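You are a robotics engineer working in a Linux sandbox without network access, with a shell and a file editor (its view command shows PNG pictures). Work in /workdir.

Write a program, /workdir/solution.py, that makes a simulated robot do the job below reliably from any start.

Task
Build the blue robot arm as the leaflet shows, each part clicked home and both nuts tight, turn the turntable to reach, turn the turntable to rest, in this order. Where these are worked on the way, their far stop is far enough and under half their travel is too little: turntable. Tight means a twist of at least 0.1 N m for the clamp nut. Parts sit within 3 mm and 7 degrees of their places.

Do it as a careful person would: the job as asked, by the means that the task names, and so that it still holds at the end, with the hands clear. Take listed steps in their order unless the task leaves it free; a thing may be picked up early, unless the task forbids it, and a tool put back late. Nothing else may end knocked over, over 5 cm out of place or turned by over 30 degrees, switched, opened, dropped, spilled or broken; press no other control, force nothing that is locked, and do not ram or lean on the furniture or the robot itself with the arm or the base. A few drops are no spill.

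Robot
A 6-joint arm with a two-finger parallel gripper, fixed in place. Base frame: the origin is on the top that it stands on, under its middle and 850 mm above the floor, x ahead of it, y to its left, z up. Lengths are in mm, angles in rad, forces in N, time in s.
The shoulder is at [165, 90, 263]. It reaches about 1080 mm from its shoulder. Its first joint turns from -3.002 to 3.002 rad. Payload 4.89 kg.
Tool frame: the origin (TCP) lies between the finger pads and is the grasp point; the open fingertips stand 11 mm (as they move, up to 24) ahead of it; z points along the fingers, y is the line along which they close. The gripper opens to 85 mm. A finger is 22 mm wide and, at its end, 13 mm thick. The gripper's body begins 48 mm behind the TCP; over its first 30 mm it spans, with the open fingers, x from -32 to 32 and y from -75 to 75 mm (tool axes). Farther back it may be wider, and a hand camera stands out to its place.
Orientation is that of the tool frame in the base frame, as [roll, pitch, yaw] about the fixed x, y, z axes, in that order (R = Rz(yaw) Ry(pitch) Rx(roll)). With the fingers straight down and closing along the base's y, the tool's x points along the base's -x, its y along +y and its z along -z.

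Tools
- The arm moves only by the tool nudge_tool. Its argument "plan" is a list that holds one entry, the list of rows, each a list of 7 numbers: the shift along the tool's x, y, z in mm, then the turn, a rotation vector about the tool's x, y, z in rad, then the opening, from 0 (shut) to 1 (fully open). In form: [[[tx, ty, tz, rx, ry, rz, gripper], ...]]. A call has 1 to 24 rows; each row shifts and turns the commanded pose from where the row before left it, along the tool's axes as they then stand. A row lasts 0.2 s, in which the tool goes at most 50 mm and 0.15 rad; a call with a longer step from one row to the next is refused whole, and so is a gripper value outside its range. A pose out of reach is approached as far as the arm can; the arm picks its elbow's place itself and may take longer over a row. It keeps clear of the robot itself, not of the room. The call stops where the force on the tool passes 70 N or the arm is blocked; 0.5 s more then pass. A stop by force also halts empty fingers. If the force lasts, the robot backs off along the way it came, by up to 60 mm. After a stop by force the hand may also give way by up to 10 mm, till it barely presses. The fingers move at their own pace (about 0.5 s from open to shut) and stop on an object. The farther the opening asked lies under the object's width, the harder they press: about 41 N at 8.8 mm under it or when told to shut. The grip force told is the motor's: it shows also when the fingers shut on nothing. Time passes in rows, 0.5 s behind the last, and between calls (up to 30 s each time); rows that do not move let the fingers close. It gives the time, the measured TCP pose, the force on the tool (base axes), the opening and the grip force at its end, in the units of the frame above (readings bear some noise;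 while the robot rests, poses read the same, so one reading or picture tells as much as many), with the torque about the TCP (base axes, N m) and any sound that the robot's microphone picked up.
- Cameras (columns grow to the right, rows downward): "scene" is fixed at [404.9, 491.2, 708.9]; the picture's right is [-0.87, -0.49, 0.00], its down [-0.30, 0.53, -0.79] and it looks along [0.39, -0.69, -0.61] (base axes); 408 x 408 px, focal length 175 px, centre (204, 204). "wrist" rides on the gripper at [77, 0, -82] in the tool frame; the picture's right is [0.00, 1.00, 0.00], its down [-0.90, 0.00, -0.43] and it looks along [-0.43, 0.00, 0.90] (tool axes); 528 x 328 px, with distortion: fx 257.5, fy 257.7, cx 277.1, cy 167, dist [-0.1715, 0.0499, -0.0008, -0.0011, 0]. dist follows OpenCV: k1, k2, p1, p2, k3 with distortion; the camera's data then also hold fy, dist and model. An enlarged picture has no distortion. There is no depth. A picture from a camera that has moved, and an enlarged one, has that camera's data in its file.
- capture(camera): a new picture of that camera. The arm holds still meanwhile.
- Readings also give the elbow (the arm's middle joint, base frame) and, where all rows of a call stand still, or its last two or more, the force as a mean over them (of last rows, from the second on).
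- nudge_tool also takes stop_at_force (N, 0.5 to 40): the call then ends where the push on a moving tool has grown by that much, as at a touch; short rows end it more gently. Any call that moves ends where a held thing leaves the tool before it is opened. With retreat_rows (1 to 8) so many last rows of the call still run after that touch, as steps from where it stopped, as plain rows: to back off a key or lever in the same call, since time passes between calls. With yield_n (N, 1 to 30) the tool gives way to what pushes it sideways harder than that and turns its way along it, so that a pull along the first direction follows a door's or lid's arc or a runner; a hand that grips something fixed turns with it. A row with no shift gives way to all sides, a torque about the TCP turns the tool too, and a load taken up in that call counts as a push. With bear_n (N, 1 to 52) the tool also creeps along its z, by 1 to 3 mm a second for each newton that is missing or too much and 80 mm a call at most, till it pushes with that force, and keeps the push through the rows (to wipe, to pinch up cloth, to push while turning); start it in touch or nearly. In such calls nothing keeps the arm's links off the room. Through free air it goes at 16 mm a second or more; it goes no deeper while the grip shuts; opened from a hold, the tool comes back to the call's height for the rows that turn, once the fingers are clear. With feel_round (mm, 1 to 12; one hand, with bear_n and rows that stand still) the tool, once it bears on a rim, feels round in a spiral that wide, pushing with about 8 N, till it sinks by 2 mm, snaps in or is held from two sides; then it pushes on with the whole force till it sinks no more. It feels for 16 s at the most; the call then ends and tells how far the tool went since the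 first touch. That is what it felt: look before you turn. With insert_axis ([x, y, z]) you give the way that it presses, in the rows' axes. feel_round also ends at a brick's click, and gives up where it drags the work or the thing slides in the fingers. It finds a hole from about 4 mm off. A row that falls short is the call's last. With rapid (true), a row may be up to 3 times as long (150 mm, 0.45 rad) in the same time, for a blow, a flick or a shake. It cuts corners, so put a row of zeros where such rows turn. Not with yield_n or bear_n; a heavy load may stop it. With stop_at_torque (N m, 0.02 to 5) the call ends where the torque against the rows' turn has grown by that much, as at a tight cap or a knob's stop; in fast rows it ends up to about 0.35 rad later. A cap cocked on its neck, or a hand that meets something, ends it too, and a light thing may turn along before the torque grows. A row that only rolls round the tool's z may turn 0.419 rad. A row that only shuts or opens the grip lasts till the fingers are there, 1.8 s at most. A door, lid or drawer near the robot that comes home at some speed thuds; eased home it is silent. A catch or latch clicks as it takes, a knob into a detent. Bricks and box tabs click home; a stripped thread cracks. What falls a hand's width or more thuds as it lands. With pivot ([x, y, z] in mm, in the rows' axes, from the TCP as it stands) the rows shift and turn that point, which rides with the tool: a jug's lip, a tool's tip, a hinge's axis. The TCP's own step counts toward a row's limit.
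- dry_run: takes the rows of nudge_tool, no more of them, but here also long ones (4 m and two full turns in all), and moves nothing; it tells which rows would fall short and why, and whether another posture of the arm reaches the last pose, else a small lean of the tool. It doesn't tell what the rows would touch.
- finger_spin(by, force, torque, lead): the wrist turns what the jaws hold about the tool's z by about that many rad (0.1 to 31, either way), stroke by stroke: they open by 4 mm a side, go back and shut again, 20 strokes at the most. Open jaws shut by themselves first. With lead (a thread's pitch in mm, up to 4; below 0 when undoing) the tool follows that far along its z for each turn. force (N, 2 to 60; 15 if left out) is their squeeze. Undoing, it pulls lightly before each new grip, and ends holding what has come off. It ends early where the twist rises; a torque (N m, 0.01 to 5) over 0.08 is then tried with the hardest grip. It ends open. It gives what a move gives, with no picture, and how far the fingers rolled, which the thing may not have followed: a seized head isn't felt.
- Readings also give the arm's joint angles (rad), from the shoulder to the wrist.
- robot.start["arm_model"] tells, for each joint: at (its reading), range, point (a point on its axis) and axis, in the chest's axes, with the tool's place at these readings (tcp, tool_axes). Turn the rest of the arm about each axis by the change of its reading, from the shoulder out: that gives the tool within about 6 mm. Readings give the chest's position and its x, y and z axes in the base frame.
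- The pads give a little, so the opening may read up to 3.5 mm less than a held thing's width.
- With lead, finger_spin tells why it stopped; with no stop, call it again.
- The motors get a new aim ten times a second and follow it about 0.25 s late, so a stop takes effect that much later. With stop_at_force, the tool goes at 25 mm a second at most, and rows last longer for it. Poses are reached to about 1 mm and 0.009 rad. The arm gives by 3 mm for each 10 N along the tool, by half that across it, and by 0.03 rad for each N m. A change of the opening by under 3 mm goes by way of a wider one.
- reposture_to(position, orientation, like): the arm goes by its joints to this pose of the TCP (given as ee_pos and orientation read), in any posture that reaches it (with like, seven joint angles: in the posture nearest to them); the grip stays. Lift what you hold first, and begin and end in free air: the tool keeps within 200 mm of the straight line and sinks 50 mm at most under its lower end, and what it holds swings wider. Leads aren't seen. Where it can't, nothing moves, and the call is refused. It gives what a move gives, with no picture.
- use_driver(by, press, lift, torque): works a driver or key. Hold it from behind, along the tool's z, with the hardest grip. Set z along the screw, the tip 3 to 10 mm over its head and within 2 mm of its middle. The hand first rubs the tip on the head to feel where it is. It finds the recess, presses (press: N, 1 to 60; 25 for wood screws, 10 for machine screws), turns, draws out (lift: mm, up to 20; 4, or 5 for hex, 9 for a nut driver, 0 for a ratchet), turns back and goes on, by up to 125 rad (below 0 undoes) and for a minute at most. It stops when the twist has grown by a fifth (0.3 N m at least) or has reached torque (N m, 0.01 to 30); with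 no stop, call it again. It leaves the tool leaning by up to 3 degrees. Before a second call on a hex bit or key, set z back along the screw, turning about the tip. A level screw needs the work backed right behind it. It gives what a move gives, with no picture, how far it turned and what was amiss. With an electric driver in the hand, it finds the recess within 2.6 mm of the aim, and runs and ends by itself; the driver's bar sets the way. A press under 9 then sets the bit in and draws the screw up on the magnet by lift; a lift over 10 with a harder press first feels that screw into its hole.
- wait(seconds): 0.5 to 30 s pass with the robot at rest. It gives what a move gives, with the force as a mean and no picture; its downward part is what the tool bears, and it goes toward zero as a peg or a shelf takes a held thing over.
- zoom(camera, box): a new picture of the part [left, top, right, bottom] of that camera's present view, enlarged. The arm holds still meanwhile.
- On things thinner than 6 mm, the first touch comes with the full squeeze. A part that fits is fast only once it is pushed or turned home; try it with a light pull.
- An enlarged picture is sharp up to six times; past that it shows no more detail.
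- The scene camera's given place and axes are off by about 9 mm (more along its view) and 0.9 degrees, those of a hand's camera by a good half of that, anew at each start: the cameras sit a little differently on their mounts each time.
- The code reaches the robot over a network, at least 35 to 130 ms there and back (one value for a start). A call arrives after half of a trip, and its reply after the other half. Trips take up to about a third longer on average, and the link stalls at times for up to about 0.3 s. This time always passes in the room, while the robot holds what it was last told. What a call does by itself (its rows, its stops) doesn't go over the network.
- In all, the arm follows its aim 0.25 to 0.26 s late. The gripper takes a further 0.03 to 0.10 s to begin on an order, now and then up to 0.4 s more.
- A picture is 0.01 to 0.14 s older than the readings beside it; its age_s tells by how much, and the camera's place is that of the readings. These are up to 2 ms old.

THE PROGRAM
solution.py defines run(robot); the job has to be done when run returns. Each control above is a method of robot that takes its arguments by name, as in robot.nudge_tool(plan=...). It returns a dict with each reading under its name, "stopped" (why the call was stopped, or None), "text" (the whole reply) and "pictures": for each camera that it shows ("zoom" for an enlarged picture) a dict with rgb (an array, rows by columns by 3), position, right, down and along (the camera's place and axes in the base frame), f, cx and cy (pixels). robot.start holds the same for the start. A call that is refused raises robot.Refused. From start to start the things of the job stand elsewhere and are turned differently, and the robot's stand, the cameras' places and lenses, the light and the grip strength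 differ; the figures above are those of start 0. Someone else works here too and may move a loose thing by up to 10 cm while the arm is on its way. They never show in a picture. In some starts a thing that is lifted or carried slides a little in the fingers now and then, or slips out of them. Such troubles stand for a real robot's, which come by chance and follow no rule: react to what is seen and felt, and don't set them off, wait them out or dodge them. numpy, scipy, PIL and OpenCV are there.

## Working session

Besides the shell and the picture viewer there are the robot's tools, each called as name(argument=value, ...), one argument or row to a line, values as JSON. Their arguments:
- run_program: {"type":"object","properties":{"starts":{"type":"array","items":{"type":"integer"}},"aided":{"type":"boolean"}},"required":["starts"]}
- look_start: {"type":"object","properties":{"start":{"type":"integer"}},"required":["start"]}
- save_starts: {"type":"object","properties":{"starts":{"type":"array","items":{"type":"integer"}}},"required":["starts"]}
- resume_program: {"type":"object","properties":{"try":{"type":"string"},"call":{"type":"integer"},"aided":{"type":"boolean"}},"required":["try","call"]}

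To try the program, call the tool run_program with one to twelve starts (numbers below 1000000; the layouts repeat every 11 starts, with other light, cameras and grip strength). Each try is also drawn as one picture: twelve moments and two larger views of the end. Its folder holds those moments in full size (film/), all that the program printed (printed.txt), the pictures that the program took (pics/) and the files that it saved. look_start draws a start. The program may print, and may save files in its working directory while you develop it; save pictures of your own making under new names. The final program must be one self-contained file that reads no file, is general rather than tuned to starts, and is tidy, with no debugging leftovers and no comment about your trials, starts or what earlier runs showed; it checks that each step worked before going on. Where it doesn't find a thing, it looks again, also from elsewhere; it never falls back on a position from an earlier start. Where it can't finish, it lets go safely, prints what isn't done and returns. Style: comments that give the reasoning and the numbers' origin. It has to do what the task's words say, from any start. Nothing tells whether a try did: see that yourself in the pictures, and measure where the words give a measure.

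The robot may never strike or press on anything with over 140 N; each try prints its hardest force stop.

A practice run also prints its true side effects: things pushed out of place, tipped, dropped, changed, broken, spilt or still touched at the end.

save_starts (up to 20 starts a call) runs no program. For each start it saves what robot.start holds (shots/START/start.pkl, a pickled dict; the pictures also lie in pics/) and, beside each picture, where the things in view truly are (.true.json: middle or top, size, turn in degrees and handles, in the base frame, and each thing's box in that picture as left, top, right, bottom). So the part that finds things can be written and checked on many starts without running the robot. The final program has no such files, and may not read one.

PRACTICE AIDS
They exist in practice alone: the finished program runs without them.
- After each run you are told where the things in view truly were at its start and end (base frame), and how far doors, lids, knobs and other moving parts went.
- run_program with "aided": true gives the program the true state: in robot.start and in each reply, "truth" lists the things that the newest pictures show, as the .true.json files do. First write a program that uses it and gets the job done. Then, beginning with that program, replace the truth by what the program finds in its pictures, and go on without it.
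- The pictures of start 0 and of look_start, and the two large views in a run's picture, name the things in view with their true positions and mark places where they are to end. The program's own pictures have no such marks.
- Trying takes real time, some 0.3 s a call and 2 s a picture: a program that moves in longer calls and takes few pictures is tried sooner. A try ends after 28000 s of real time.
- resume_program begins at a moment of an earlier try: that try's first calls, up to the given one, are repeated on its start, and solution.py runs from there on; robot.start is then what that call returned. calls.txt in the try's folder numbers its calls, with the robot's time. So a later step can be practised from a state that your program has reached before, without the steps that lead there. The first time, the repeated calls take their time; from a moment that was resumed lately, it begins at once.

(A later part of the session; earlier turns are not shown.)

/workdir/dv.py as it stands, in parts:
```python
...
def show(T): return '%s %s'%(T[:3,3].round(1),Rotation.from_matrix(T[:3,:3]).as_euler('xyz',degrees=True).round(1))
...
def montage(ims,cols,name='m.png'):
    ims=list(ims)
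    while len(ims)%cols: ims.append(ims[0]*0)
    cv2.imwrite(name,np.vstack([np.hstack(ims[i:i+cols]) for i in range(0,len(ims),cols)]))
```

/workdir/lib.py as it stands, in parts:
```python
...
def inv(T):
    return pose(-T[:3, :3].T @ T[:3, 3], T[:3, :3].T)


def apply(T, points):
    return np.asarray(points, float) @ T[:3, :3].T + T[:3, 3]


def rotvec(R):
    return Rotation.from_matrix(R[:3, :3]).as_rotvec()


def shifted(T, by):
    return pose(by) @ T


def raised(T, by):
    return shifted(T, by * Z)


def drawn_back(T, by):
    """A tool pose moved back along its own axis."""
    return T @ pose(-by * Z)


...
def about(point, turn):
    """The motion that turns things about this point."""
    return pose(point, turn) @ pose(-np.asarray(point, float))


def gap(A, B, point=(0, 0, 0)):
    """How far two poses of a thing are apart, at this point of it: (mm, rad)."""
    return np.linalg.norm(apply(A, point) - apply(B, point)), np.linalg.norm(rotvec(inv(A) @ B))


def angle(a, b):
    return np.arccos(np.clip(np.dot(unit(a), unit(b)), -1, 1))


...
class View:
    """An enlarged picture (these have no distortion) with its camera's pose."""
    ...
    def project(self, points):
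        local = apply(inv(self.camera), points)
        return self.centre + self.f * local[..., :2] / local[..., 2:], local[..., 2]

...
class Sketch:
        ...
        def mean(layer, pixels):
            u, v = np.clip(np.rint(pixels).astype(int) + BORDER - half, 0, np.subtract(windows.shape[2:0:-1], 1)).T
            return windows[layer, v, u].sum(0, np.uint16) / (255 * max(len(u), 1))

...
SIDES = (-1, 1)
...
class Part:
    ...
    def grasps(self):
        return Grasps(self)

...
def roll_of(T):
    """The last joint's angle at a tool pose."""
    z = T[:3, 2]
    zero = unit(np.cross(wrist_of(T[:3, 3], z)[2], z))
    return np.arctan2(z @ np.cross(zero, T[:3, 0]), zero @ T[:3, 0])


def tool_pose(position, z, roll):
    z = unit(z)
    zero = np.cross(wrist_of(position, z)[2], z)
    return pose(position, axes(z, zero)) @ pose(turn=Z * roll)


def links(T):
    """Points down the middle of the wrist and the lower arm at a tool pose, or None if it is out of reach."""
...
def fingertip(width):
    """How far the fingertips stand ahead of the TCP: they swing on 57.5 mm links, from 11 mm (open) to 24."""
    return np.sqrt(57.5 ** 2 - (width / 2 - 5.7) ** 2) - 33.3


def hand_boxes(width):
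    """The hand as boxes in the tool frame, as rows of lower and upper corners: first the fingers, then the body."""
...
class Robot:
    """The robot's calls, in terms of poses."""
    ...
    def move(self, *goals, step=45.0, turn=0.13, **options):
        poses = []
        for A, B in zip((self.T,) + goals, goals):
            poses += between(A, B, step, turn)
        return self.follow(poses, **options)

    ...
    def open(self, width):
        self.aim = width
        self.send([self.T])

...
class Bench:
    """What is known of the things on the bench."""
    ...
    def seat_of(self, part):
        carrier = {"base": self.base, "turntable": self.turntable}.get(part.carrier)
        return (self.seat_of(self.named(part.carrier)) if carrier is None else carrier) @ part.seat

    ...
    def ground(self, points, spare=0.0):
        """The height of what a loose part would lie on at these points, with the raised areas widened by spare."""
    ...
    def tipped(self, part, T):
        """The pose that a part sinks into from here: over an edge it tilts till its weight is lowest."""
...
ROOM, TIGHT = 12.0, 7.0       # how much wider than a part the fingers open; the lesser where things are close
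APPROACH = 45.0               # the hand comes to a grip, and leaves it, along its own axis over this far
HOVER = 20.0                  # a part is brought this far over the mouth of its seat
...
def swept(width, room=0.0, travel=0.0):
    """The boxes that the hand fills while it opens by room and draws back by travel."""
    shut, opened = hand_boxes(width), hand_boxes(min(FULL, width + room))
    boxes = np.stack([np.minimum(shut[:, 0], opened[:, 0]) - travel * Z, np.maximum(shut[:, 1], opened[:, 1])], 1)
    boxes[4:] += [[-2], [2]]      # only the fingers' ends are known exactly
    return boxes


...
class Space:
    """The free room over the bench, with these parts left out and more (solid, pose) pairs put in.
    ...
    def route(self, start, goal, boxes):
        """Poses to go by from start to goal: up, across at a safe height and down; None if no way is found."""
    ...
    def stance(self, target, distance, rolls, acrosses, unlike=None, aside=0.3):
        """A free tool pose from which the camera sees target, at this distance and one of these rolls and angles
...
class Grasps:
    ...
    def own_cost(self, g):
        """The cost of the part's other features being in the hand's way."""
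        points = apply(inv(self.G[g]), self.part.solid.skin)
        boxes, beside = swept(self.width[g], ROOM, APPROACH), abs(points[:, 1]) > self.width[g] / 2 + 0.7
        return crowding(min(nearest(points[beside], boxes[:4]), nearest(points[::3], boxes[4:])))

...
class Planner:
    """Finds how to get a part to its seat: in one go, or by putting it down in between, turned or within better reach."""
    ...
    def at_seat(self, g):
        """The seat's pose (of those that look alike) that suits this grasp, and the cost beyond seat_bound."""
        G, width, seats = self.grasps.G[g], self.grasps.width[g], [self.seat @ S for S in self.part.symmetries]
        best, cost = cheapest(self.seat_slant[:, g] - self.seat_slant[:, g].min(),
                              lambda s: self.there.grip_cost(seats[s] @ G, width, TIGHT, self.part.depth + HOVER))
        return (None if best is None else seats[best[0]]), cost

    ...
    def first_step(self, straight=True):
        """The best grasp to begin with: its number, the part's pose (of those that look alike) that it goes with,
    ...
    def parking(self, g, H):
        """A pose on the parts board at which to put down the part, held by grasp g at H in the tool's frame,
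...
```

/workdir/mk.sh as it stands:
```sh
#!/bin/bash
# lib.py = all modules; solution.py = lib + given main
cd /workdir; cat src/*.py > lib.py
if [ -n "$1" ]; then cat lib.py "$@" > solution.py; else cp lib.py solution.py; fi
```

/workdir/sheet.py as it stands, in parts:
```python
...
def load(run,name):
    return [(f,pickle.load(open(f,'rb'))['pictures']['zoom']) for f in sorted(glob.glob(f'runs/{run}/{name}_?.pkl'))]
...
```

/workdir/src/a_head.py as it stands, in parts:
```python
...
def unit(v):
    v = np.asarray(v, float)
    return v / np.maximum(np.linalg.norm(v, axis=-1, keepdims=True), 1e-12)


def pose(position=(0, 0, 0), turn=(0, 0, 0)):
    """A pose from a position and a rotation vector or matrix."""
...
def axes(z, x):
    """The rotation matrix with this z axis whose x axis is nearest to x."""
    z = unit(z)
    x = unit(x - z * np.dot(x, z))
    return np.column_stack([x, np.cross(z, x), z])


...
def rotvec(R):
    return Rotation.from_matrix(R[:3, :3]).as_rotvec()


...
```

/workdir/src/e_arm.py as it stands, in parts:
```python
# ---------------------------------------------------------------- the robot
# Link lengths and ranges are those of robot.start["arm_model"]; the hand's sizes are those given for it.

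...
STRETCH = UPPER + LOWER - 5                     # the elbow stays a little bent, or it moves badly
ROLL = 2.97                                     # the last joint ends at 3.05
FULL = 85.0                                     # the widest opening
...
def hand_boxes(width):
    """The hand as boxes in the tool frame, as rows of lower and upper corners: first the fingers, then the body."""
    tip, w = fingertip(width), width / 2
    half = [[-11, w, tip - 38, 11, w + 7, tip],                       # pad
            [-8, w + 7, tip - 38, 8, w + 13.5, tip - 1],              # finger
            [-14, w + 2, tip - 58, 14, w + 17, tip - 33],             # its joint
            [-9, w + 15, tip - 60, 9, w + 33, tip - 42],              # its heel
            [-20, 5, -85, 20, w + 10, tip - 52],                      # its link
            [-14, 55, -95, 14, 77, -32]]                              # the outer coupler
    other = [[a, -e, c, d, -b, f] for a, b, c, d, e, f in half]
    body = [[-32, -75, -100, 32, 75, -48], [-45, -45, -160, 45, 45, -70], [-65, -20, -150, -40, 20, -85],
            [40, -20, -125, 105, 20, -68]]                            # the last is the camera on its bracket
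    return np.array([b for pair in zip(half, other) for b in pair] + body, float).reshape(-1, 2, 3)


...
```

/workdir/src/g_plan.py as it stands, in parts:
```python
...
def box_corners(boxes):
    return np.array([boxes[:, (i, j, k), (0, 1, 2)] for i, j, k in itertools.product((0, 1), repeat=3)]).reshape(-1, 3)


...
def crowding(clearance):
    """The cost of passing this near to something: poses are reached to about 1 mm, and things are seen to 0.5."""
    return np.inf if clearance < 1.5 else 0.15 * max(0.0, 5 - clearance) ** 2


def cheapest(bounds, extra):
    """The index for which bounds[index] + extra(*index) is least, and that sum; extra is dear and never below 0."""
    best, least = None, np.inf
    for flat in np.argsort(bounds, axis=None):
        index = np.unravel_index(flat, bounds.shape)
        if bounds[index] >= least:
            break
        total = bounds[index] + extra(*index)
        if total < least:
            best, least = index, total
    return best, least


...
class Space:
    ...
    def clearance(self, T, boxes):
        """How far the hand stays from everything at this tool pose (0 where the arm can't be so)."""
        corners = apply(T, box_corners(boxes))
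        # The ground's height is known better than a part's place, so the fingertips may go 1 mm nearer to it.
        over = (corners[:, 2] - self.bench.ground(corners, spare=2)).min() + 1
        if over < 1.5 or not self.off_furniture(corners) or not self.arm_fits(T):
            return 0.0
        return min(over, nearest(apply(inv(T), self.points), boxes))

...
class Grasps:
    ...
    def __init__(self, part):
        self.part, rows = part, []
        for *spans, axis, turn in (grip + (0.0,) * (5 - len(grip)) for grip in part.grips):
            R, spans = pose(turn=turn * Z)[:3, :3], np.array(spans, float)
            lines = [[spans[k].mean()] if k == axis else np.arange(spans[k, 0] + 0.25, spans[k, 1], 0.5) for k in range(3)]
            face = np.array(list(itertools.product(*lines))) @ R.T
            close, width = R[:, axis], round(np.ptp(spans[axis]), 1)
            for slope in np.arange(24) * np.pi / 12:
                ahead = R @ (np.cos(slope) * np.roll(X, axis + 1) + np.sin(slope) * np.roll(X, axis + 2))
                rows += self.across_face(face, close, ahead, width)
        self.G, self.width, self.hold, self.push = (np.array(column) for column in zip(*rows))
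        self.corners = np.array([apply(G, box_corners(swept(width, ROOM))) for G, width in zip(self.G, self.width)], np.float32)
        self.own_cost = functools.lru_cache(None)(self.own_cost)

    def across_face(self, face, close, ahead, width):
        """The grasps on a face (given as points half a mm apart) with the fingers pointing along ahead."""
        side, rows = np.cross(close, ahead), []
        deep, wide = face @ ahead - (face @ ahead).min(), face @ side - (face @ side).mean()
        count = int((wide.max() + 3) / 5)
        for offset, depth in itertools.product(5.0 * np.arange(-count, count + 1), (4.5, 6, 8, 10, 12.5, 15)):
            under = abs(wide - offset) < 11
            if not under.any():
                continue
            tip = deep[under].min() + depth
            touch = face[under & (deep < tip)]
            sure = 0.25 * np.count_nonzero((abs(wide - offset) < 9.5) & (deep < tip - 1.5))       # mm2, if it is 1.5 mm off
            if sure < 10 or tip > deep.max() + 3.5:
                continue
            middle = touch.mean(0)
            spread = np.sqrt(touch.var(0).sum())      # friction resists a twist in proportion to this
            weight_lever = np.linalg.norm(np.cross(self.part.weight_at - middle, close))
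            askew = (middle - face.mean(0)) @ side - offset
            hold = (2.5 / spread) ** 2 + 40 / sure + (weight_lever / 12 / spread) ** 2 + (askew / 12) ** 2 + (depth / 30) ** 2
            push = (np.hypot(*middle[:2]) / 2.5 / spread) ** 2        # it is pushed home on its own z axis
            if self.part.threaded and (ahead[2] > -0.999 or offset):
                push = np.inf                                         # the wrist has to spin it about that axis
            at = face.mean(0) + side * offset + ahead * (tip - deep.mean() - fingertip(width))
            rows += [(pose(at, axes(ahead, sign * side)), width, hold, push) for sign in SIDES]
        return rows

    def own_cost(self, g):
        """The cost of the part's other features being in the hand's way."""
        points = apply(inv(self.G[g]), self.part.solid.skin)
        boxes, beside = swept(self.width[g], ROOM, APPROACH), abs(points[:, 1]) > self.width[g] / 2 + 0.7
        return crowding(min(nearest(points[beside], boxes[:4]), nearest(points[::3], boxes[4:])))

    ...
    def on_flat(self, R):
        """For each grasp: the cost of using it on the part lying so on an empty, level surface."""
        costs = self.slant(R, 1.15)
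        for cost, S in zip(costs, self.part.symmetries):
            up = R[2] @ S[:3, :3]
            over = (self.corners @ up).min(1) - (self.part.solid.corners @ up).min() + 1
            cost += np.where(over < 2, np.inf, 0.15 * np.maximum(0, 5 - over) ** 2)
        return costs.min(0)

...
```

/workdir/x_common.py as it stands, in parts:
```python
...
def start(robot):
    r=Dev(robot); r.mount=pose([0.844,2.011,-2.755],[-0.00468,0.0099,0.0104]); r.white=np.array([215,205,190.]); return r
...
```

View /workdir/m.png

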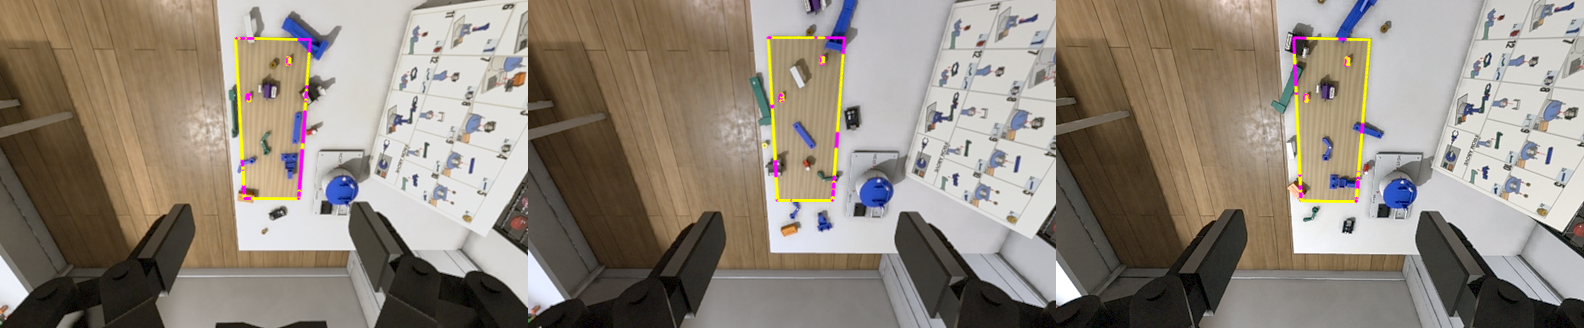

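```bash
cd /workdir; cat > t8.py <<'E'
exec(open('dv.py').read())
VERB=len(sys.argv)==2
b=Bench()
t0=time.time(); print([len(p.grasps.G) for p in b.parts],time.time()-t0)
def desc(p,g,P):
    gr=p.grasps; G=gr.G[g]; T=P@G
    return 'w%.1f tip%s dir%s hold %.1f push %.1f own %.1f lean %.0f roll %.1f'%(gr.width[g],apply(G,Z*fingertip(gr.width[g])).round(0),G[:3,2].round(1)+0,gr.hold[g],gr.push[g],gr.own_cost(g),np.degrees(angle(T[:3,2],-Z)),roll_of(T))
for s in map(int,sys.argv[1:]):
    b.base,b.board,Ts=pickle.load(open('scene%d.pkl'%s,'rb'))
    if s==6: b.base=shifted(b.base,[-40,-9,0])
    b.turntable=b.base
    for p,T in zip(b.parts,Ts):
        p.T=T; p.seated=False
        if T[2,2]<-.7 and p.name!='clamp bar': p.T=b.tipped(p,T@about(p.solid.centre,np.pi*X))
    print('START',s); tall=time.time()
    for p in b.parts:
        for k in range(4):
            t0=time.time(); pl=Planner(b,p); st=pl.first_step(); t1=time.time()
            if st is None: print('  NO PLAN',p.name,show(p.T),'%.1fs'%(t1-t0)); break
            g,P,straight,cost=st; G=p.grasps.G[g]; w=p.grasps.width[g]
            goal=pl.at_seat(g)[0] if straight else pl.parking(g,inv(G)); t2=time.time()
            if goal is None: print('  NO PARKING',p.name,desc(p,g,P)); break
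            sp=Space(b); A=sp.stance(p.middle,210,(0,1.5,-1.5,2.8,-2.8),(0,.45,-.45)); ok=''
            if A is None: ok+=' NO STANCE'
            elif sp.route(A,drawn_back(P@G,APPROACH),swept(w,ROOM)) is None: ok+=' NO ROUTE IN'
            c=apply(inv(G),p.solid.corners); boxes=np.vstack([swept(w),[[c.min(0),c.max(0)]]])
            if Space(b,[p]).route(raised(P@G,35),raised(goal@G,(p.depth if straight else 0)+HOVER),boxes) is None: ok+=' NO ROUTE OUT'
            if VERB or ok or not straight or cost>6 or t1-t0>5: print('  %-17s %s %.1f'%(p.name,'seat' if straight else 'PARK',cost),desc(p,g,P),'%.1f %.1f %.1fs'%(t1-t0,t2-t1,time.time()-t2),ok)
            p.T=goal
            if straight: break
        p.T=b.seat_of(p); p.seated=True
    print('  %.0f s'%(time.time()-tall))
E
./mk.sh; timeout 500 python3 -u t8.py 0
```

```text
[6752, 2840, 6544, 5400, 544, 544, 4892, 5312, 3048, 8672, 3848, 2212, 2980, 2980] 28.66621971130371
START 0
  battery pack      seat 3.1 w29.7 tip[-20.   0.  12.] dir[ 0.  0. -1.] hold 1.0 push 1.8 own 0.0 lean 0 roll -1.7 6.5 0.0 0.6s 
  control board     seat 2.9 w35.8 tip[11.  0.  6.] dir[ 0.3  0.  -1. ] hold 1.5 push 0.3 own 0.0 lean 15 roll 1.0 1.1 0.0 0.6s 
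  shoulder servo    seat 3.3 w36.7 tip[15.  0. 13.] dir[ 0.  0. -1.] hold 1.1 push 1.0 own 0.6 lean 16 roll 2.6 4.6 0.0 0.7s 
  clamp bar         seat 2.3 w15.9 tip[-10.   0.   3.] dir[ 0.  0. -1.] hold 0.9 push 0.4 own 0.0 lean 0 roll -0.1 3.2 0.0 0.6s 
  left clamp nut    seat 2.6 w16.7 tip[0. 0. 5.] dir[ 0.  0. -1.] hold 2.6 push 0.0 own 0.0 lean 0 roll 0.0 2.9 0.0 0.5s 
  right clamp nut   PARK 11.9 w16.7 tip[6. 0. 8.] dir[ 0.5  0.  -0.9] hold 2.6 push inf own 0.0 lean 30 roll -0.2 1.5 0.4 0.6s 
  right clamp nut   seat 2.6 w16.7 tip[0. 0. 5.] dir[ 0.  0. -1.] hold 2.6 push 0.0 own 0.0 lean 0 roll 0.1 2.2 0.0 0.6s 
  upper arm         seat 4.9 w39.8 tip[-12.  14. 100.] dir[ 0.  -0.5 -0.9] hold 1.0 push 1.7 own 0.0 lean 59 roll -0.4 0.8 0.0 0.6s 
  elbow servo       seat 2.9 w31.3 tip[ 0. 10. 11.] dir[ 0.  0. -1.] hold 1.5 push 0.4 own 0.5 lean 0 roll 1.4 1.6 0.0 0.6s 
  servo clip        seat 1.0 w48.4 tip[ 0.  5. 10.] dir[ 0.  0. -1.] hold 0.8 push 0.0 own 0.0 lean 10 roll 0.9 1.7 0.0 0.7s 
  forearm           seat 1.4 w13.8 tip[ 0.  0. 13.] dir[ 0.  0. -1.] hold 1.0 push 0.0 own 0.0 lean 0 roll 2.7 0.5 0.0 0.6s 
  claw plate        seat 0.8 w13.8 tip[ 0.  0. 11.] dir[ 0.  0. -1.] hold 0.6 push 0.0 own 0.0 lean 0 roll -0.2 0.1 0.0 0.6s 
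  claw servo        seat 5.0 w32.0 tip[-6.  0. 17.] dir[-0.5  0.  -0.9] hold 3.1 push 0.0 own 0.0 lean 30 roll 2.7 5.1 0.0 1.0s 
  green claw finger seat 3.2 w9.2 tip[-19.  -8.   4.] dir[ 0.  0. -1.] hold 0.7 push 1.6 own 0.7 lean 0 roll -0.6 0.5 0.0 0.9s 
  blue claw finger  seat 3.8 w9.2 tip[-19.   8.   5.] dir[ 0.  0. -1.] hold 0.9 push 1.7 own 1.0 lean 3 roll -2.1 0.6 0.0 0.8s 
  43 s
```

```bash
cd /workdir; python3 - <<'E'
p='/workdir/src/g_plan.py'; s=open(p).read()
s=s.replace('''        self.corners = np.array([apply(G, box_corners(swept(width, ROOM))) for G, width in zip(self.G, self.width)], np.float32)
''','')
s=s.replace('''            over = (self.corners @ up).min(1) - (self.part.solid.corners @ up).min() + 1
            cost += np.where(over < 2, np.inf, 0.15 * np.maximum(0, 5 - over) ** 2)
''','''            heights = up @ self.G[:, :3] - (0, 0, 0, (self.part.solid.corners @ up).min())
            for width in set(self.width):
                over = (heights[self.width == width, :3] @ box_corners(swept(width, ROOM)).T).min(1) + heights[self.width == width, 3]
                cost[self.width == width] += [crowding(over_ground(height)) for height in over]
''')
s=s.replace('''        # The ground's height is known better than a part's place, so the fingertips may go 1 mm nearer to it.
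        over = (corners[:, 2] - self.bench.ground(corners, spare=2)).min() + 1
        if over < 1.5 or''','''        over = over_ground((corners[:, 2] - self.bench.ground(corners, spare=2)).min())
        if over == 0 or''')
s=s.replace('''def cheapest(''','''def over_ground(height):
    """The clearance that a height counts as: the ground is known well, and a light touch on it does no harm."""
    return height + 2.3 if height > 1.2 else 0.0


def cheapest(''')
s=s.replace('''    return np.array([boxes[:, (i, j, k), (0, 1, 2)] for i, j, k in itertools.product((0, 1), repeat=3)]).reshape(-1, 3)''',
'''    return boxes[:, list(itertools.product((0, 1), repeat=3)), (0, 1, 2)].reshape(-1, 3)''')
a=s.index("    def across_face("); b=s.index("    def own_cost(")
s=s[:a]+'''    def across_face(self, face, close, ahead, width):
        """The grasps on a face (given as points half a mm apart) with the fingers pointing along ahead."""
        side, centre, rows = np.cross(close, ahead), face.mean(0), []
        turns = [axes(ahead, sign * side) for sign in SIDES]
        deep, wide = (face - centre) @ ahead, (face - centre) @ side
        weight = (self.part.weight_at - centre) @ np.column_stack([ahead, side])
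        count = int((wide.max() + 1) / 5)
        for offset in 5.0 * np.arange(-count, count + 1):
            d, w = deep[abs(wide - offset) < 11], wide[abs(wide - offset) < 11]
            for depth in (4.5, 6, 8, 11, 14):
                tip = d.min() + depth
                sure = 0.25 * np.count_nonzero((abs(w - offset) < 9.5) & (d < tip - 1.5))       # mm2, if it is 1.5 mm off
                if sure < 10 or tip > d.max() + 3.5:
                    continue
                touch = np.array([d[d < tip], w[d < tip]])
                middle = touch.mean(1)
                spread = np.sqrt(touch.var(1).sum())          # friction resists a twist in proportion to this
                hold = ((2.5 / spread) ** 2 + 40 / sure + np.square((weight - middle) / 12 / spread).sum()
                        + ((middle[1] - offset) / 12) ** 2 + (depth / 30) ** 2)
                lever = np.hypot(*(centre + middle[0] * ahead + middle[1] * side)[:2])      # it goes home along its own z axis
                push = (lever / 2.5 / spread) ** 2
                if self.part.threaded and (ahead[2] > -0.999 or offset):
                    push = np.inf                             # the wrist has to spin it about that axis
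                rows += [(pose(centre + side * offset + ahead * (tip - fingertip(width)), R), width, hold, push) for R in turns]
        return rows

'''+s[b:]
open(p,'w').write(s)
p='/workdir/src/a_head.py'; s=open(p).read()
s=s.replace('''    return v / np.maximum(np.linalg.norm(v, axis=-1, keepdims=True), 1e-12)
''','''    return v / np.sqrt((v * v).sum(-1, keepdims=True) + 1e-24)


def cross(a, b):
    """The cross product; for single vectors it is ten times as quick as numpy's."""
    return np.array([a[1] * b[2] - a[2] * b[1], a[2] * b[0] - a[0] * b[2], a[0] * b[1] - a[1] * b[0]])
''').replace("np.column_stack([x, np.cross(z, x), z])","np.array([x, cross(z, x), z]).T")
s=s.replace("    return Rotation.from_matrix(R[:3, :3]).as_rotvec()","    return cv2.Rodrigues(np.ascontiguousarray(R[:3, :3]))[0].ravel()")
open(p,'w').write(s)
for f in('e_arm','g_plan'):
    p='/workdir/src/%s.py'%f; s=open(p).read().replace('np.cross(','cross('); open(p,'w').write(s)
E
./mk.sh; export OMP_NUM_THREADS=1 OPENBLAS_NUM_THREADS=1; (timeout 560 python3 -u t8.py 0 1 2 3 4 > o1.txt & timeout 560 python3 -u t8.py 5 6 7 8 9 10 > o2.txt; wait); cat o1.txt o2.txt
```

```text
[5192, 1844, 4896, 4036, 344, 344, 3624, 4040, 2092, 6128, 2852, 1548, 2204, 2204] 5.353883981704712
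START 0
  right clamp nut   PARK 12.5 w16.7 tip[1. 0. 7.] dir[ 0.5  0.  -0.9] hold 3.7 push inf own 0.0 lean 30 roll 0.1 2.1 0.3 0.5s 
  34 s
START 1
  NO PLAN battery pack [ 564.9 -560.2    8.1] [-0.1  0.   1. ] 12.8s
  control board     PARK 8.7 w35.8 tip[5. 0. 5.] dir[ 0.  0. -1.] hold 0.9 push 0.1 own 0.0 lean 0 roll -0.6 3.6 0.2 0.6s 
  clamp bar         PARK 11.7 w15.9 tip[20.  0.  8.] dir[-0.5  0.  -0.9] hold 4.3 push 12.1 own 0.0 lean 30 roll 0.2 4.5 0.3 0.7s 
  upper arm         seat 7.5 w39.8 tip[-12.  21. 101.] dir[ 0.  -0.5 -0.9] hold 1.1 push 3.3 own 0.0 lean 65 roll 0.5 2.0 0.0 0.5s 
  49 s
START 2
  NO PLAN battery pack [861.8 -68.1   8.1] [ 0.2 -0.1 18.9] 7.5s
  upper arm         PARK 11.1 w23.8 tip[ 0.  0. 11.] dir[ 0. -1.  0.] hold 1.1 push 0.0 own 0.3 lean 14 roll 0.1 2.5 0.1 0.4s 
  claw servo        PARK 7.6 w11.9 tip[ 0. -0.  9.] dir[ 0.  0. -1.] hold 0.5 push 0.0 own 0.0 lean 0 roll 1.4 8.9 0.3 0.5s 
  green claw finger seat 8.4 w9.2 tip[-14.  -6.   6.] dir[ 0.6  0.3 -0.7] hold 1.1 push 3.2 own 1.5 lean 39 roll -2.2 0.8 0.0 0.7s 
  42 s
START 3
  NO PLAN battery pack [ 566.2 -658.3    8.1] [  0.1  -0.2 130.8] 14.4s
  clamp bar         seat 2.1 w15.9 tip[0. 0. 3.] dir[ 0.  0. -1.] hold 0.9 push 0.0 own 0.0 lean 9 roll -1.4 9.7 0.0 0.5s 
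  right clamp nut   PARK 10.4 w16.7 tip[1. 0. 5.] dir[ 0.3  0.  -1. ] hold 2.5 push inf own 0.0 lean 15 roll -0.2 1.9 0.3 0.5s 
  upper arm         seat 9.1 w39.8 tip[-12.  16. 103.] dir[ 0.  -0.7 -0.7] hold 1.5 push 3.8 own 0.0 lean 45 roll 0.2 1.4 0.0 0.4s 
  claw plate        PARK 8.4 w13.8 tip[ 8.  0. 14.] dir[-0.5  0.  -0.9] hold 1.8 push 0.4 own 0.0 lean 30 roll -0.7 2.8 0.2 0.6s 
  claw servo        seat 6.1 w32.0 tip[-6.  0. 17.] dir[-0.5  0.  -0.9] hold 3.1 push 0.0 own 0.0 lean 30 roll 0.2 4.5 0.0 0.7s 
  55 s
START 4
  battery pack      PARK 9.5 w51.7 tip[ 0. -0. 11.] dir[ 0.   0.5 -0.9] hold 0.6 push 0.1 own 0.0 lean 30 roll -0.6 3.3 0.2 0.5s 
  battery pack      seat 3.1 w29.7 tip[-20.   0.  12.] dir[ 0.  0. -1.] hold 1.0 push 1.8 own 0.0 lean 0 roll 0.9 6.7 0.0 0.6s 
  left clamp nut    PARK 13.2 w16.7 tip[0. 0. 7.] dir[ 0.3  0.  -1. ] hold 3.7 push inf own 0.0 lean 15 roll -0.4 2.2 0.2 0.3s 
  forearm           PARK 11.8 w16.0 tip[-101.   -4.   27.] dir[ 0.   0.5 -0.9] hold 2.7 push 191.4 own 0.7 lean 60 roll 0.4 2.2 0.2 0.5s 
  39 s
[5192, 1844, 4896, 4036, 344, 344, 3624, 4040, 2092, 6128, 2852, 1548, 2204, 2204] 5.360103368759155
START 5
  battery pack      seat 3.2 w29.7 tip[-20.   0.  12.] dir[ 0.  0. -1.] hold 1.0 push 1.8 own 0.0 lean 0 roll 2.3 5.3 0.0 0.5s 
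  NO PLAN clamp bar [1028.9   36.9    0.1] [-0.1  0.1 98.3] 3.8s
  right clamp nut   PARK 12.3 w16.7 tip[0. 0. 7.] dir[ 0.3  0.  -1. ] hold 3.7 push inf own 0.0 lean 15 roll 1.2 2.5 0.3 0.5s 
  claw plate        seat 1.0 w13.8 tip[ 0.  0. 10.] dir[ 0.  0. -1.] hold 0.6 push 0.0 own 0.0 lean 0 roll -2.9 0.6 0.0 1.6s  NO ROUTE IN NO ROUTE OUT
  39 s
START 6
  NO PLAN battery pack [898.7 -85.5   7.2] [-10.  -11.4 131.5] 11.1s
  NO PLAN right clamp nut [945.9  28.7   0. ] [-0.1  0.1  1.6] 4.7s
  upper arm         PARK 20.5 w23.8 tip[ 0. -0. 11.] dir[ 0.  -0.9  0.5] hold 1.3 push 0.0 own 0.0 lean 27 roll -1.2 6.0 0.2 0.5s 
  upper arm         PARK 12.1 w13.8 tip[-1.  0. 10.] dir[0.7 0.  0.7] hold 1.2 push 0.1 own 0.0 lean 45 roll -0.8 0.4 0.1 0.6s  NO ROUTE OUT
  44 s
START 7
  right clamp nut   PARK 12.3 w16.7 tip[6. 0. 9.] dir[ 0.7  0.  -0.7] hold 2.3 push inf own 0.0 lean 45 roll 0.2 1.9 0.2 0.5s 
  upper arm         seat 6.3 w39.8 tip[-12.  19.  99.] dir[ 0.  -0.5 -0.9] hold 1.0 push 2.5 own 0.0 lean 62 roll -0.1 0.6 0.0 0.5s 
  elbow servo       seat 7.7 w31.3 tip[ 0.  3. 15.] dir[ 0.  -0.5 -0.9] hold 2.7 push 1.3 own 0.6 lean 30 roll -0.2 3.9 0.0 0.5s 
  green claw finger seat 8.4 w9.2 tip[-23. -10.   8.] dir[-0.2 -0.1 -1. ] hold 3.0 push 3.4 own 1.6 lean 9 roll 2.4 0.9 0.0 0.6s 
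  29 s
START 8
  battery pack      PARK 8.7 w29.7 tip[6. 0. 9.] dir[ 0.3  0.  -1. ] hold 0.6 push 0.0 own 0.0 lean 6 roll -0.4 6.9 0.3 0.4s 
  battery pack      seat 3.0 w29.7 tip[-20.   0.  12.] dir[ 0.  0. -1.] hold 1.0 push 1.8 own 0.0 lean 0 roll -0.2 8.9 0.0 0.6s 
  right clamp nut   PARK 10.4 w16.7 tip[1. 0. 5.] dir[ 0.3  0.  -1. ] hold 2.5 push inf own 0.0 lean 15 roll 0.0 2.0 0.3 0.5s 
  46 s
START 9
  control board     PARK 8.7 w35.8 tip[15.  0.  6.] dir[-0.3  0.  -1. ] hold 1.4 push 1.4 own 0.0 lean 15 roll 0.0 1.2 0.2 0.4s 
  clamp bar         seat 1.9 w15.9 tip[-5.  0.  3.] dir[ 0.  0. -1.] hold 0.9 push 0.1 own 0.0 lean 8 roll -1.2 5.6 0.0 0.6s 
  upper arm         PARK 10.8 w39.8 tip[-12.  18. 102.] dir[ 0. -1.  0.] hold 1.2 push 4.3 own 0.0 lean 7 roll 0.4 1.1 0.1 0.5s 
  upper arm         seat 4.6 w39.8 tip[-12.   9. 101.] dir[ 0.  -0.5 -0.9] hold 1.0 push 1.2 own 0.0 lean 62 roll -1.0 0.4 0.0 0.8s  NO ROUTE IN
  forearm           seat 15.1 w21.4 tip[-18.  -2.  11.] dir[0.7 0.7 0. ] hold 2.4 push 6.9 own 0.0 lean 52 roll -0.1 1.8 0.0 0.7s  NO ROUTE OUT
  green claw finger seat 8.1 w9.2 tip[-23. -10.   8.] dir[-0.5 -0.2 -0.9] hold 1.9 push 3.3 own 0.9 lean 30 roll 0.1 0.3 0.0 0.6s 
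  36 s
START 10
  NO PLAN right clamp nut [472.5 -59.3   8.3] [ 89.7 -63.1 -84.5] 2.9s
  claw servo        seat 3.3 w32.0 tip[-6.  0. 14.] dir[-0.3  0.  -1. ] hold 2.4 push 0.0 own 0.0 lean 15 roll -2.7 2.3 0.0 1.0s  NO ROUTE IN NO ROUTE OUT
  NO PLAN green claw finger [1085.7  139.     0.1] [-0.1 -0.1 45.5] 0.3s
  NO PLAN blue claw finger [779.1 108.2   3.7] [ 21.2  -1.9 177.1] 0.9s
  26 s
```

```bash
cd /workdir; cat > x2.py <<'E'
import pickle
def run(robot):
    r=Robot(robot); sc=robot.start['pictures']['scene']; out=[]
    C=pose(sc['position'],axes(sc['along'],np.array(sc['right'])))
    p=apply(C,(0,60,420))
    z=C[:3,1]; print(p)
    r.move(raised(r.T,100))
    for k,(x,w) in enumerate(((C[:3,0],30),(-C[:3,2],30),(C[:3,2],85))):
        T=pose(p,axes(z,x)); print(links(T) is not None,roll_of(T)); r.aim=w; r.move(T); print(r.stopped,gap(r.T,T))
        q=apply(inv(C),apply(r.T,(10,0,-80))); u=204+175*q[:2]/q[2]
        v=robot.zoom(camera='scene',box=[float(a) for a in(*(u-55),*(u+55))])['pictures']['zoom']; out.append((v,r.T,r.width))
    pickle.dump(out,open('data.pkl','wb'))
    r.move(tool_pose(np.array([450,0,150.]),-Z,0))
    for x in(330,300,280,260,240):
        T=tool_pose(np.array([x,65,150.]),-Z,0); D=inv(r.T)@T; E=inv(T)@raised(T,-140)
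        print(x,robot.dry_run(plan=[[[*map(float,D[:3,3]),*map(float,rotvec(D)),1.],[*map(float,E[:3,3]),0,0,0,1.]]])['text'][:300])
    print([j['range'] for j in robot.start['arm_model']['joints']] if 'joints' in robot.start['arm_model'] else robot.start['arm_model'])
E
./mk.sh x2.py
```

```text
(no output)
```

run_program(
  starts=[0],
  aided=true,
)

```text
start 0: the program ran to its end; ended at 20 s after 14 calls; force stops 0; side effects: none; picture: runs/016_start0/film.png
truly, at the start (base frame, mm): robot arm base middle [885.0, 205.0, 31.0], turned 0.0 degrees; clamp bar middle [700.0, 71.0, 12.0], turned -3.0 degrees; control board middle [996.0, 20.0, 10.0], turned -62.0 degrees; battery pack middle [919.0, -79.0, 19.0], turned 81.0 degrees; shoulder servo middle [604.0, 106.0, 24.0], turned -144.0 degrees; clamp nut middle [1074.0, -26.0, 7.0], turned -64.0 degrees; clamp nut middle [541.0, 5.0, 15.0], turned 59.0 degrees; upper arm middle [486.0, 73.0, 25.0], turned 153.0 degrees; elbow servo middle [601.0, -9.0, 26.0], turned -5.0 degrees; servo clip middle [467.0, -48.0, 17.0], turned 9.0 degrees; forearm middle [661.0, -100.0, 20.0], turned 179.0 degrees; claw plate middle [812.0, 56.0, 19.0], turned 3.0 degrees; claw servo middle [707.0, 113.0, 15.0], turned -156.0 degrees; claw finger middle [809.0, -78.0, 14.0], turned 131.0 degrees; claw finger middle [744.0, -17.0, 14.0], turned -4.0 degrees; turntable middle [869.0, 208.0, 68.0], turned to 0.0 degrees (shut 0.0, open 120.0)
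truly, at the end (base frame, mm): robot arm base middle [885.0, 205.0, 31.0], turned 0.0 degrees; clamp bar middle [700.0, 71.0, 12.0], turned -3.0 degrees; control board middle [996.0, 20.0, 10.0], turned -62.0 degrees; battery pack middle [919.0, -79.0, 19.0], turned 81.0 degrees; shoulder servo middle [604.0, 106.0, 24.0], turned -144.0 degrees; clamp nut middle [1074.0, -26.0, 7.0], turned -64.0 degrees; clamp nut middle [541.0, 5.0, 15.0], turned 59.0 degrees; upper arm middle [486.0, 73.0, 25.0], turned 153.0 degrees; elbow servo middle [601.0, -9.0, 26.0], turned -5.0 degrees; servo clip middle [467.0, -48.0, 17.0], turned 9.0 degrees; forearm middle [661.0, -100.0, 20.0], turned 179.0 degrees; claw plate middle [812.0, 56.0, 19.0], turned 3.0 degrees; claw finger middle [809.0, -78.0, 14.0], turned 131.0 degrees; claw finger middle [744.0, -17.0, 14.0], turned -4.0 degrees; turntable middle [869.0, 208.0, 68.0], turned to 0.0 degrees (shut 0.0, open 120.0); servo tester switch middle [256.0, 187.0, 32.0], turned to -12.0 degrees (shut -12.0, open 12.0)
truly, parts that move: turntable turns from 0 (shut) to 120 (open) degrees: 0 at the start, 0 to 0 on the way, 0 at the end; servo tester switch turns from -12 (shut) to 12 (open) degrees: -12 at the start, -12 to -12 on the way, -12 at the end
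[549.37669399 232.26633954 405.45339123]
True -0.6728244893340269
None (np.float64(2.8658808304882175), np.float64(0.006114205712237148))
True 0.8979718374608697
None (np.float64(2.3466866686107366), np.float64(0.0069896460340996575))
True -2.2436208161289235
None (np.float64(0.9692258819756102), np.float64(0.004443157241728664))
330 would fall short: row 2 (row 2: the arm would meet the robot's body; short by 90.0 mm and 0.0 rad; no clear posture reaches the last pose from here; it does with the tool turned by [-0.244, 0.07, 0.0] rad about the base axes)
300 would fall short: row 2 (row 2: the arm would meet the robot's body; short by 132.0 mm and 0.0 rad; no clear posture reaches the last pose from here; it does with the tool turned by [-0.122, 0.227, 0.0] rad about the base axes)
280 would fall short: row 1, 2 (row 1: the arm would meet the robot's body; short by 10.0 mm and 0.0 rad; no clear posture reaches the last pose from here; it does with the tool turned by [0.244, 0.122, 0.0] rad about the base axes)
260 would fall short: row 1, 2 (row 1: the arm would meet the robot's body; short by 36.0 mm and 0.0 rad; no clear posture reaches the last pose from here; it does with the tool turned by [0.244, 0.105, 0.0] rad about the base axes)
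240 would fall short: row 1, 2 (row 1: the arm would meet the robot's body; short by 54.0 mm and 0.017 rad; no clear posture reaches the last pose from here; it does with the tool turned by [0.244, 0.087, 0.0] rad about the base axes)
{'at': [-0.86499, -0.05498, 0.0, 1.84708, 1.79193, 1.5708, -0.86499], 'range': [[-2.96706, 2.96706], [-1.65806, 1.95477], [0.0, 0.0], [0.03491, 2.86234], [-1.15192, 4.76475], [-2.96706, 2.96706], [-3.05433, 3.05433]], 'point': [[60.0, 0.0, 0.0], [165.0, 89.5, 0.0], [165.0, 89.5, 0.0], [50.2, 22.3, 424.4], [298.2, -268.8, 338.4], [394.9, -186.4, 338.4], [459.7, -262.5, 238.4]], 'axis': [[0.0, 0.0, 1.0], [0.7611, 0.6486, 0.0], [0.0, 0.0, 0.0], [0.7611, 0.6486, 0.0], [-0.7611, -0.6486, 0.0], [-0.6486, 0.7611, 0.0], [0.0, 0.0001, -1.0]], 'slides': [False, False, False, False, False, False, False], 'tcp': [459.7, -262.5, 96.3], 'tool_axes': [[-1.0, 0.0001, 0.0], [0.0001, 1.0, 0.0001], [0.0, 0.0001, -1.0]]}
```

```bash
cd /workdir; cat > t6.py <<'E'
exec(open('dv.py').read())
ims=[]
for pic,T,w in pickle.load(open('runs/016_start0/data.pkl','rb')):
    v=View(pic,np.eye(4),np.full(3,255.)); k=1000//pic['rgb'].shape[0]*1; k=520/pic['rgb'].shape[0]
    im=cv2.resize((255*v.rgb[...,::-1]**.55).astype(np.uint8),None,fx=k,fy=k,interpolation=cv2.INTER_CUBIC); raw=im.copy()
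    for i,b in enumerate(hand_boxes(w)):
        c=np.array(list(itertools.product(*b.T))); p=(v.project(apply(T,c))[0]+.5)*k-.5
        for a in range(8):
            for d in(1,2,4):
                if not a&d: cv2.line(im,tuple(np.int32(p[a]*8)),tuple(np.int32(p[a|d]*8)),(0,0,255) if i==15 else (0,255,255) if i>=12 else (0,255,0),1,cv2.LINE_AA,3)
    ims.append((raw,im))
montage([a for a,b in ims]+[b for a,b in ims],3)
E
python3 t6.py
```

```text
(no output)
```

View /workdir/m.png

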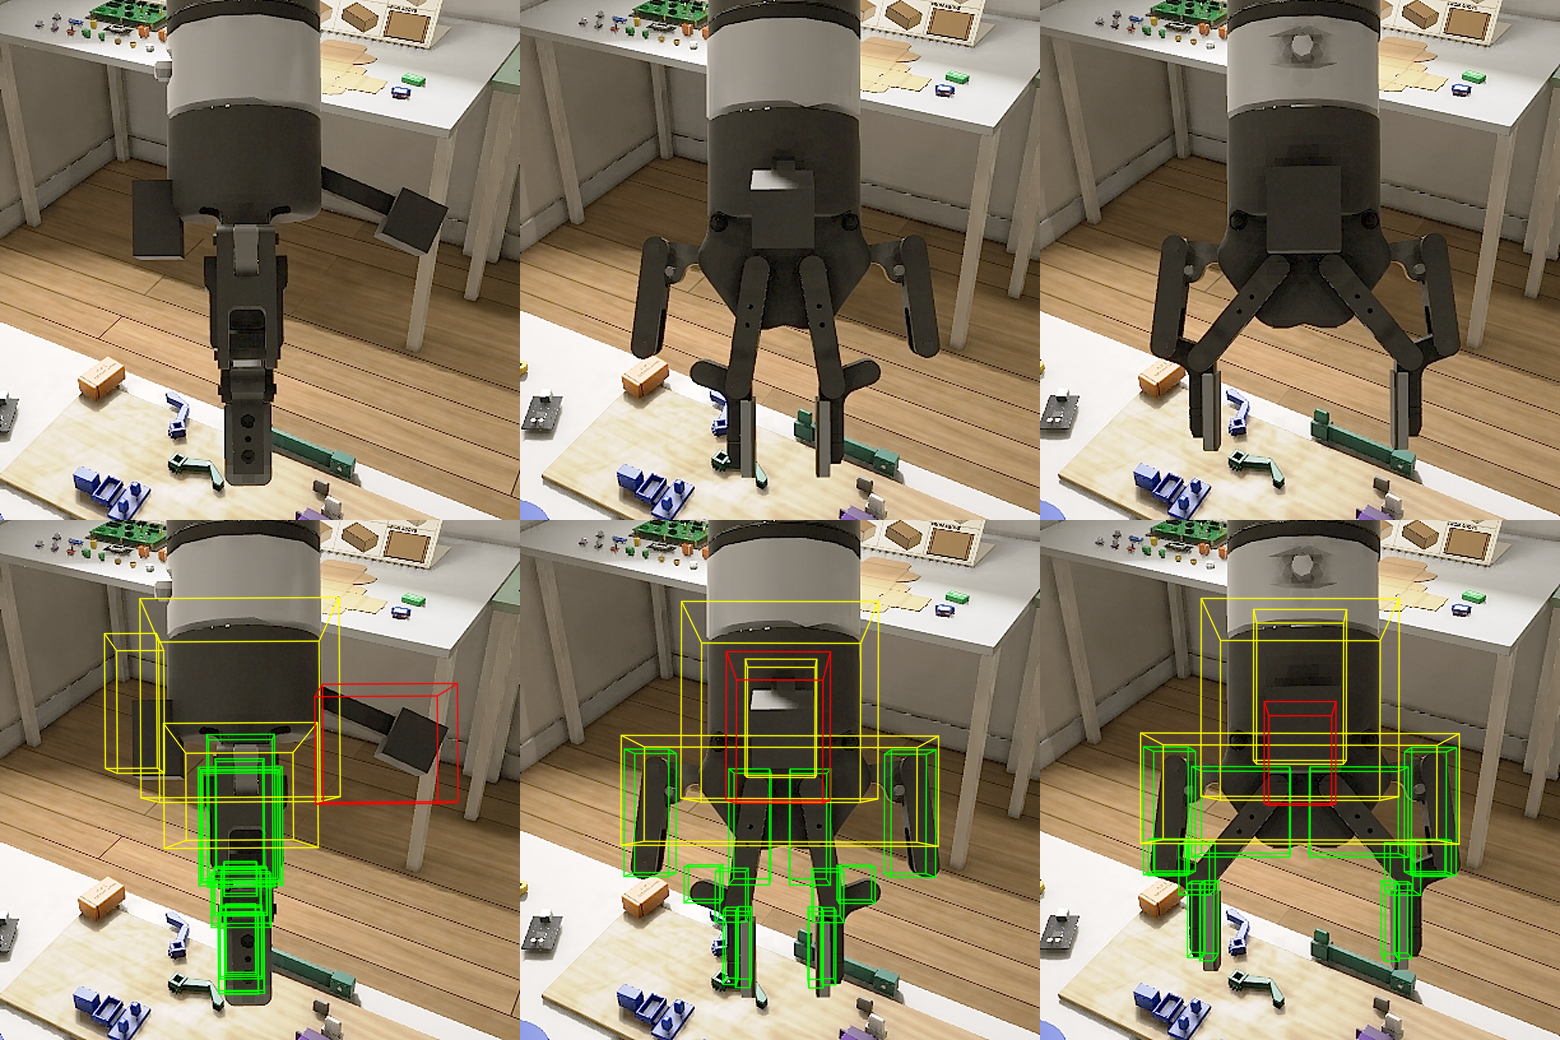

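```bash
cd /workdir; python3 - <<'E'
p='/workdir/src/e_arm.py'; s=open(p).read()
a=s.index("    body = [[-32"); b=s.index("    return np.array([b for pair")
s=s[:a]+'''    body = [[-30, -42, -108, 30, 42, -48], [-18, -75, -100, 18, 75, -62],        # palm, cranks
            [-38, -38, -160, 38, 38, -104], [-59, -18, -128, -32, 18, -85],      # neck, plug
            [62, -16, -124, 100, 16, -86], [35, -8, -132, 70, 8, -105]]          # camera, its bracket
'''+s[b:]
s=s.replace("ROLL = 2.97 ","ROLL = 3.0  ").replace("the hand's sizes are those given for it.","the hand's sizes are those given for it,\n# filled in from enlarged pictures of it.")
open(p,'w').write(s)
E
./mk.sh; export OMP_NUM_THREADS=1 OPENBLAS_NUM_THREADS=1; (timeout 560 python3 -u t8.py 0 1 2 3 4 > o1.txt & timeout 560 python3 -u t8.py 5 6 7 8 9 10 > o2.txt; wait); cat o1.txt o2.txt | grep -v "nut   PARK"
```

```text
[5192, 1844, 4896, 4036, 344, 344, 3624, 4040, 2092, 6128, 2852, 1548, 2204, 2204] 3.2100040912628174
START 0
  26 s
START 1
  control board     PARK 8.4 w35.8 tip[5. 0. 5.] dir[ 0.  0. -1.] hold 0.9 push 0.1 own 0.0 lean 0 roll -0.6 2.6 0.2 0.3s 
  clamp bar         seat 7.6 w15.9 tip[-8.  0. 10.] dir[-0.7  0.  -0.7] hold 3.8 push 0.0 own 0.0 lean 45 roll 0.2 2.4 0.0 0.3s 
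  upper arm         seat 7.5 w39.8 tip[-12.  21. 101.] dir[ 0.  -0.5 -0.9] hold 1.1 push 3.3 own 0.0 lean 65 roll 0.5 1.7 0.0 0.4s 
  25 s
START 2
  upper arm         PARK 11.1 w23.8 tip[ 0.  0. 11.] dir[ 0. -1.  0.] hold 1.1 push 0.0 own 0.3 lean 14 roll 0.1 2.7 0.1 0.5s 
  26 s
START 3
  clamp bar         seat 2.1 w15.9 tip[0. 0. 3.] dir[ 0.  0. -1.] hold 0.9 push 0.0 own 0.0 lean 9 roll -1.4 7.3 0.0 0.4s 
  upper arm         seat 8.8 w39.8 tip[-12.  21. 101.] dir[ 0.  -0.5 -0.9] hold 1.1 push 3.3 own 0.0 lean 60 roll 0.1 1.4 0.0 0.4s 
  claw plate        PARK 8.4 w13.8 tip[ 8.  0. 14.] dir[-0.5  0.  -0.9] hold 1.8 push 0.4 own 0.0 lean 30 roll -0.7 2.1 0.2 0.4s 
  34 s
START 4
  battery pack      PARK 7.7 w51.7 tip[ 0. -0. 11.] dir[ 0.   0.5 -0.9] hold 0.6 push 0.1 own 0.0 lean 30 roll -0.6 3.2 0.1 0.3s 
  left clamp nut    PARK 13.2 w16.7 tip[0. 0. 7.] dir[ 0.3  0.  -1. ] hold 3.7 push inf own 0.0 lean 15 roll -0.4 2.2 0.1 0.3s 
  forearm           PARK 11.8 w16.0 tip[-101.   -4.   27.] dir[ 0.   0.5 -0.9] hold 2.7 push 191.4 own 0.7 lean 60 roll 0.4 1.6 0.2 0.3s 
  27 s
[5192, 1844, 4896, 4036, 344, 344, 3624, 4040, 2092, 6128, 2852, 1548, 2204, 2204] 3.2916886806488037
START 5
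  NO PLAN clamp bar [1028.9   36.9    0.1] [-0.1  0.1 98.3] 3.0s
  claw plate        seat 1.0 w13.8 tip[ 0.  0. 10.] dir[ 0.  0. -1.] hold 0.6 push 0.0 own 0.0 lean 0 roll -2.9 0.4 0.0 1.2s  NO ROUTE IN NO ROUTE OUT
  30 s
START 6
  NO PLAN right clamp nut [945.9  28.7   0. ] [-0.1  0.1  1.6] 2.7s
  upper arm         PARK 20.5 w23.8 tip[ 0. -0. 11.] dir[ 0.  -0.9  0.5] hold 1.3 push 0.0 own 0.0 lean 27 roll -1.2 4.8 0.2 0.5s 
  upper arm         PARK 12.1 w13.8 tip[-1.  0. 10.] dir[0.7 0.  0.7] hold 1.2 push 0.1 own 0.0 lean 45 roll 1.0 0.4 0.1 0.5s  NO ROUTE OUT
  30 s
START 7
  elbow servo       seat 7.7 w31.3 tip[ 0.  3. 15.] dir[ 0.  -0.5 -0.9] hold 2.7 push 1.3 own 0.6 lean 30 roll -0.2 3.3 0.0 0.5s 
  green claw finger seat 8.4 w9.2 tip[-23. -10.   8.] dir[-0.2 -0.1 -1. ] hold 3.0 push 3.4 own 1.6 lean 9 roll 2.4 0.9 0.0 0.5s 
  30 s
START 8
  24 s
START 9
  control board     PARK 8.7 w35.8 tip[15.  0.  6.] dir[-0.3  0.  -1. ] hold 1.4 push 1.4 own 0.0 lean 15 roll 0.0 1.0 0.2 0.3s 
  upper arm         PARK 10.8 w39.8 tip[-12.  18. 102.] dir[ 0. -1.  0.] hold 1.2 push 4.3 own 0.0 lean 7 roll 0.4 0.7 0.1 0.3s 
  upper arm         seat 4.6 w39.8 tip[-12.   9. 101.] dir[ 0.  -0.5 -0.9] hold 1.0 push 1.2 own 0.0 lean 62 roll -1.0 0.4 0.0 0.5s  NO ROUTE IN
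  forearm           seat 15.1 w21.4 tip[-18.  -2.  11.] dir[0.7 0.7 0. ] hold 2.4 push 6.9 own 0.0 lean 52 roll -0.1 1.2 0.0 0.4s  NO ROUTE OUT
  green claw finger seat 8.1 w9.2 tip[-23. -10.   8.] dir[-0.5 -0.2 -0.9] hold 1.9 push 3.3 own 0.9 lean 30 roll 0.1 0.3 0.0 0.4s 
  24 s
START 10
  NO PLAN right clamp nut [472.5 -59.3   8.3] [ 89.7 -63.1 -84.5] 2.1s
  NO PLAN green claw finger [1085.7  139.     0.1] [-0.1 -0.1 45.5] 0.3s
  NO PLAN blue claw finger [779.1 108.2   3.7] [ 21.2  -1.9 177.1] 0.7s
  19 s
```

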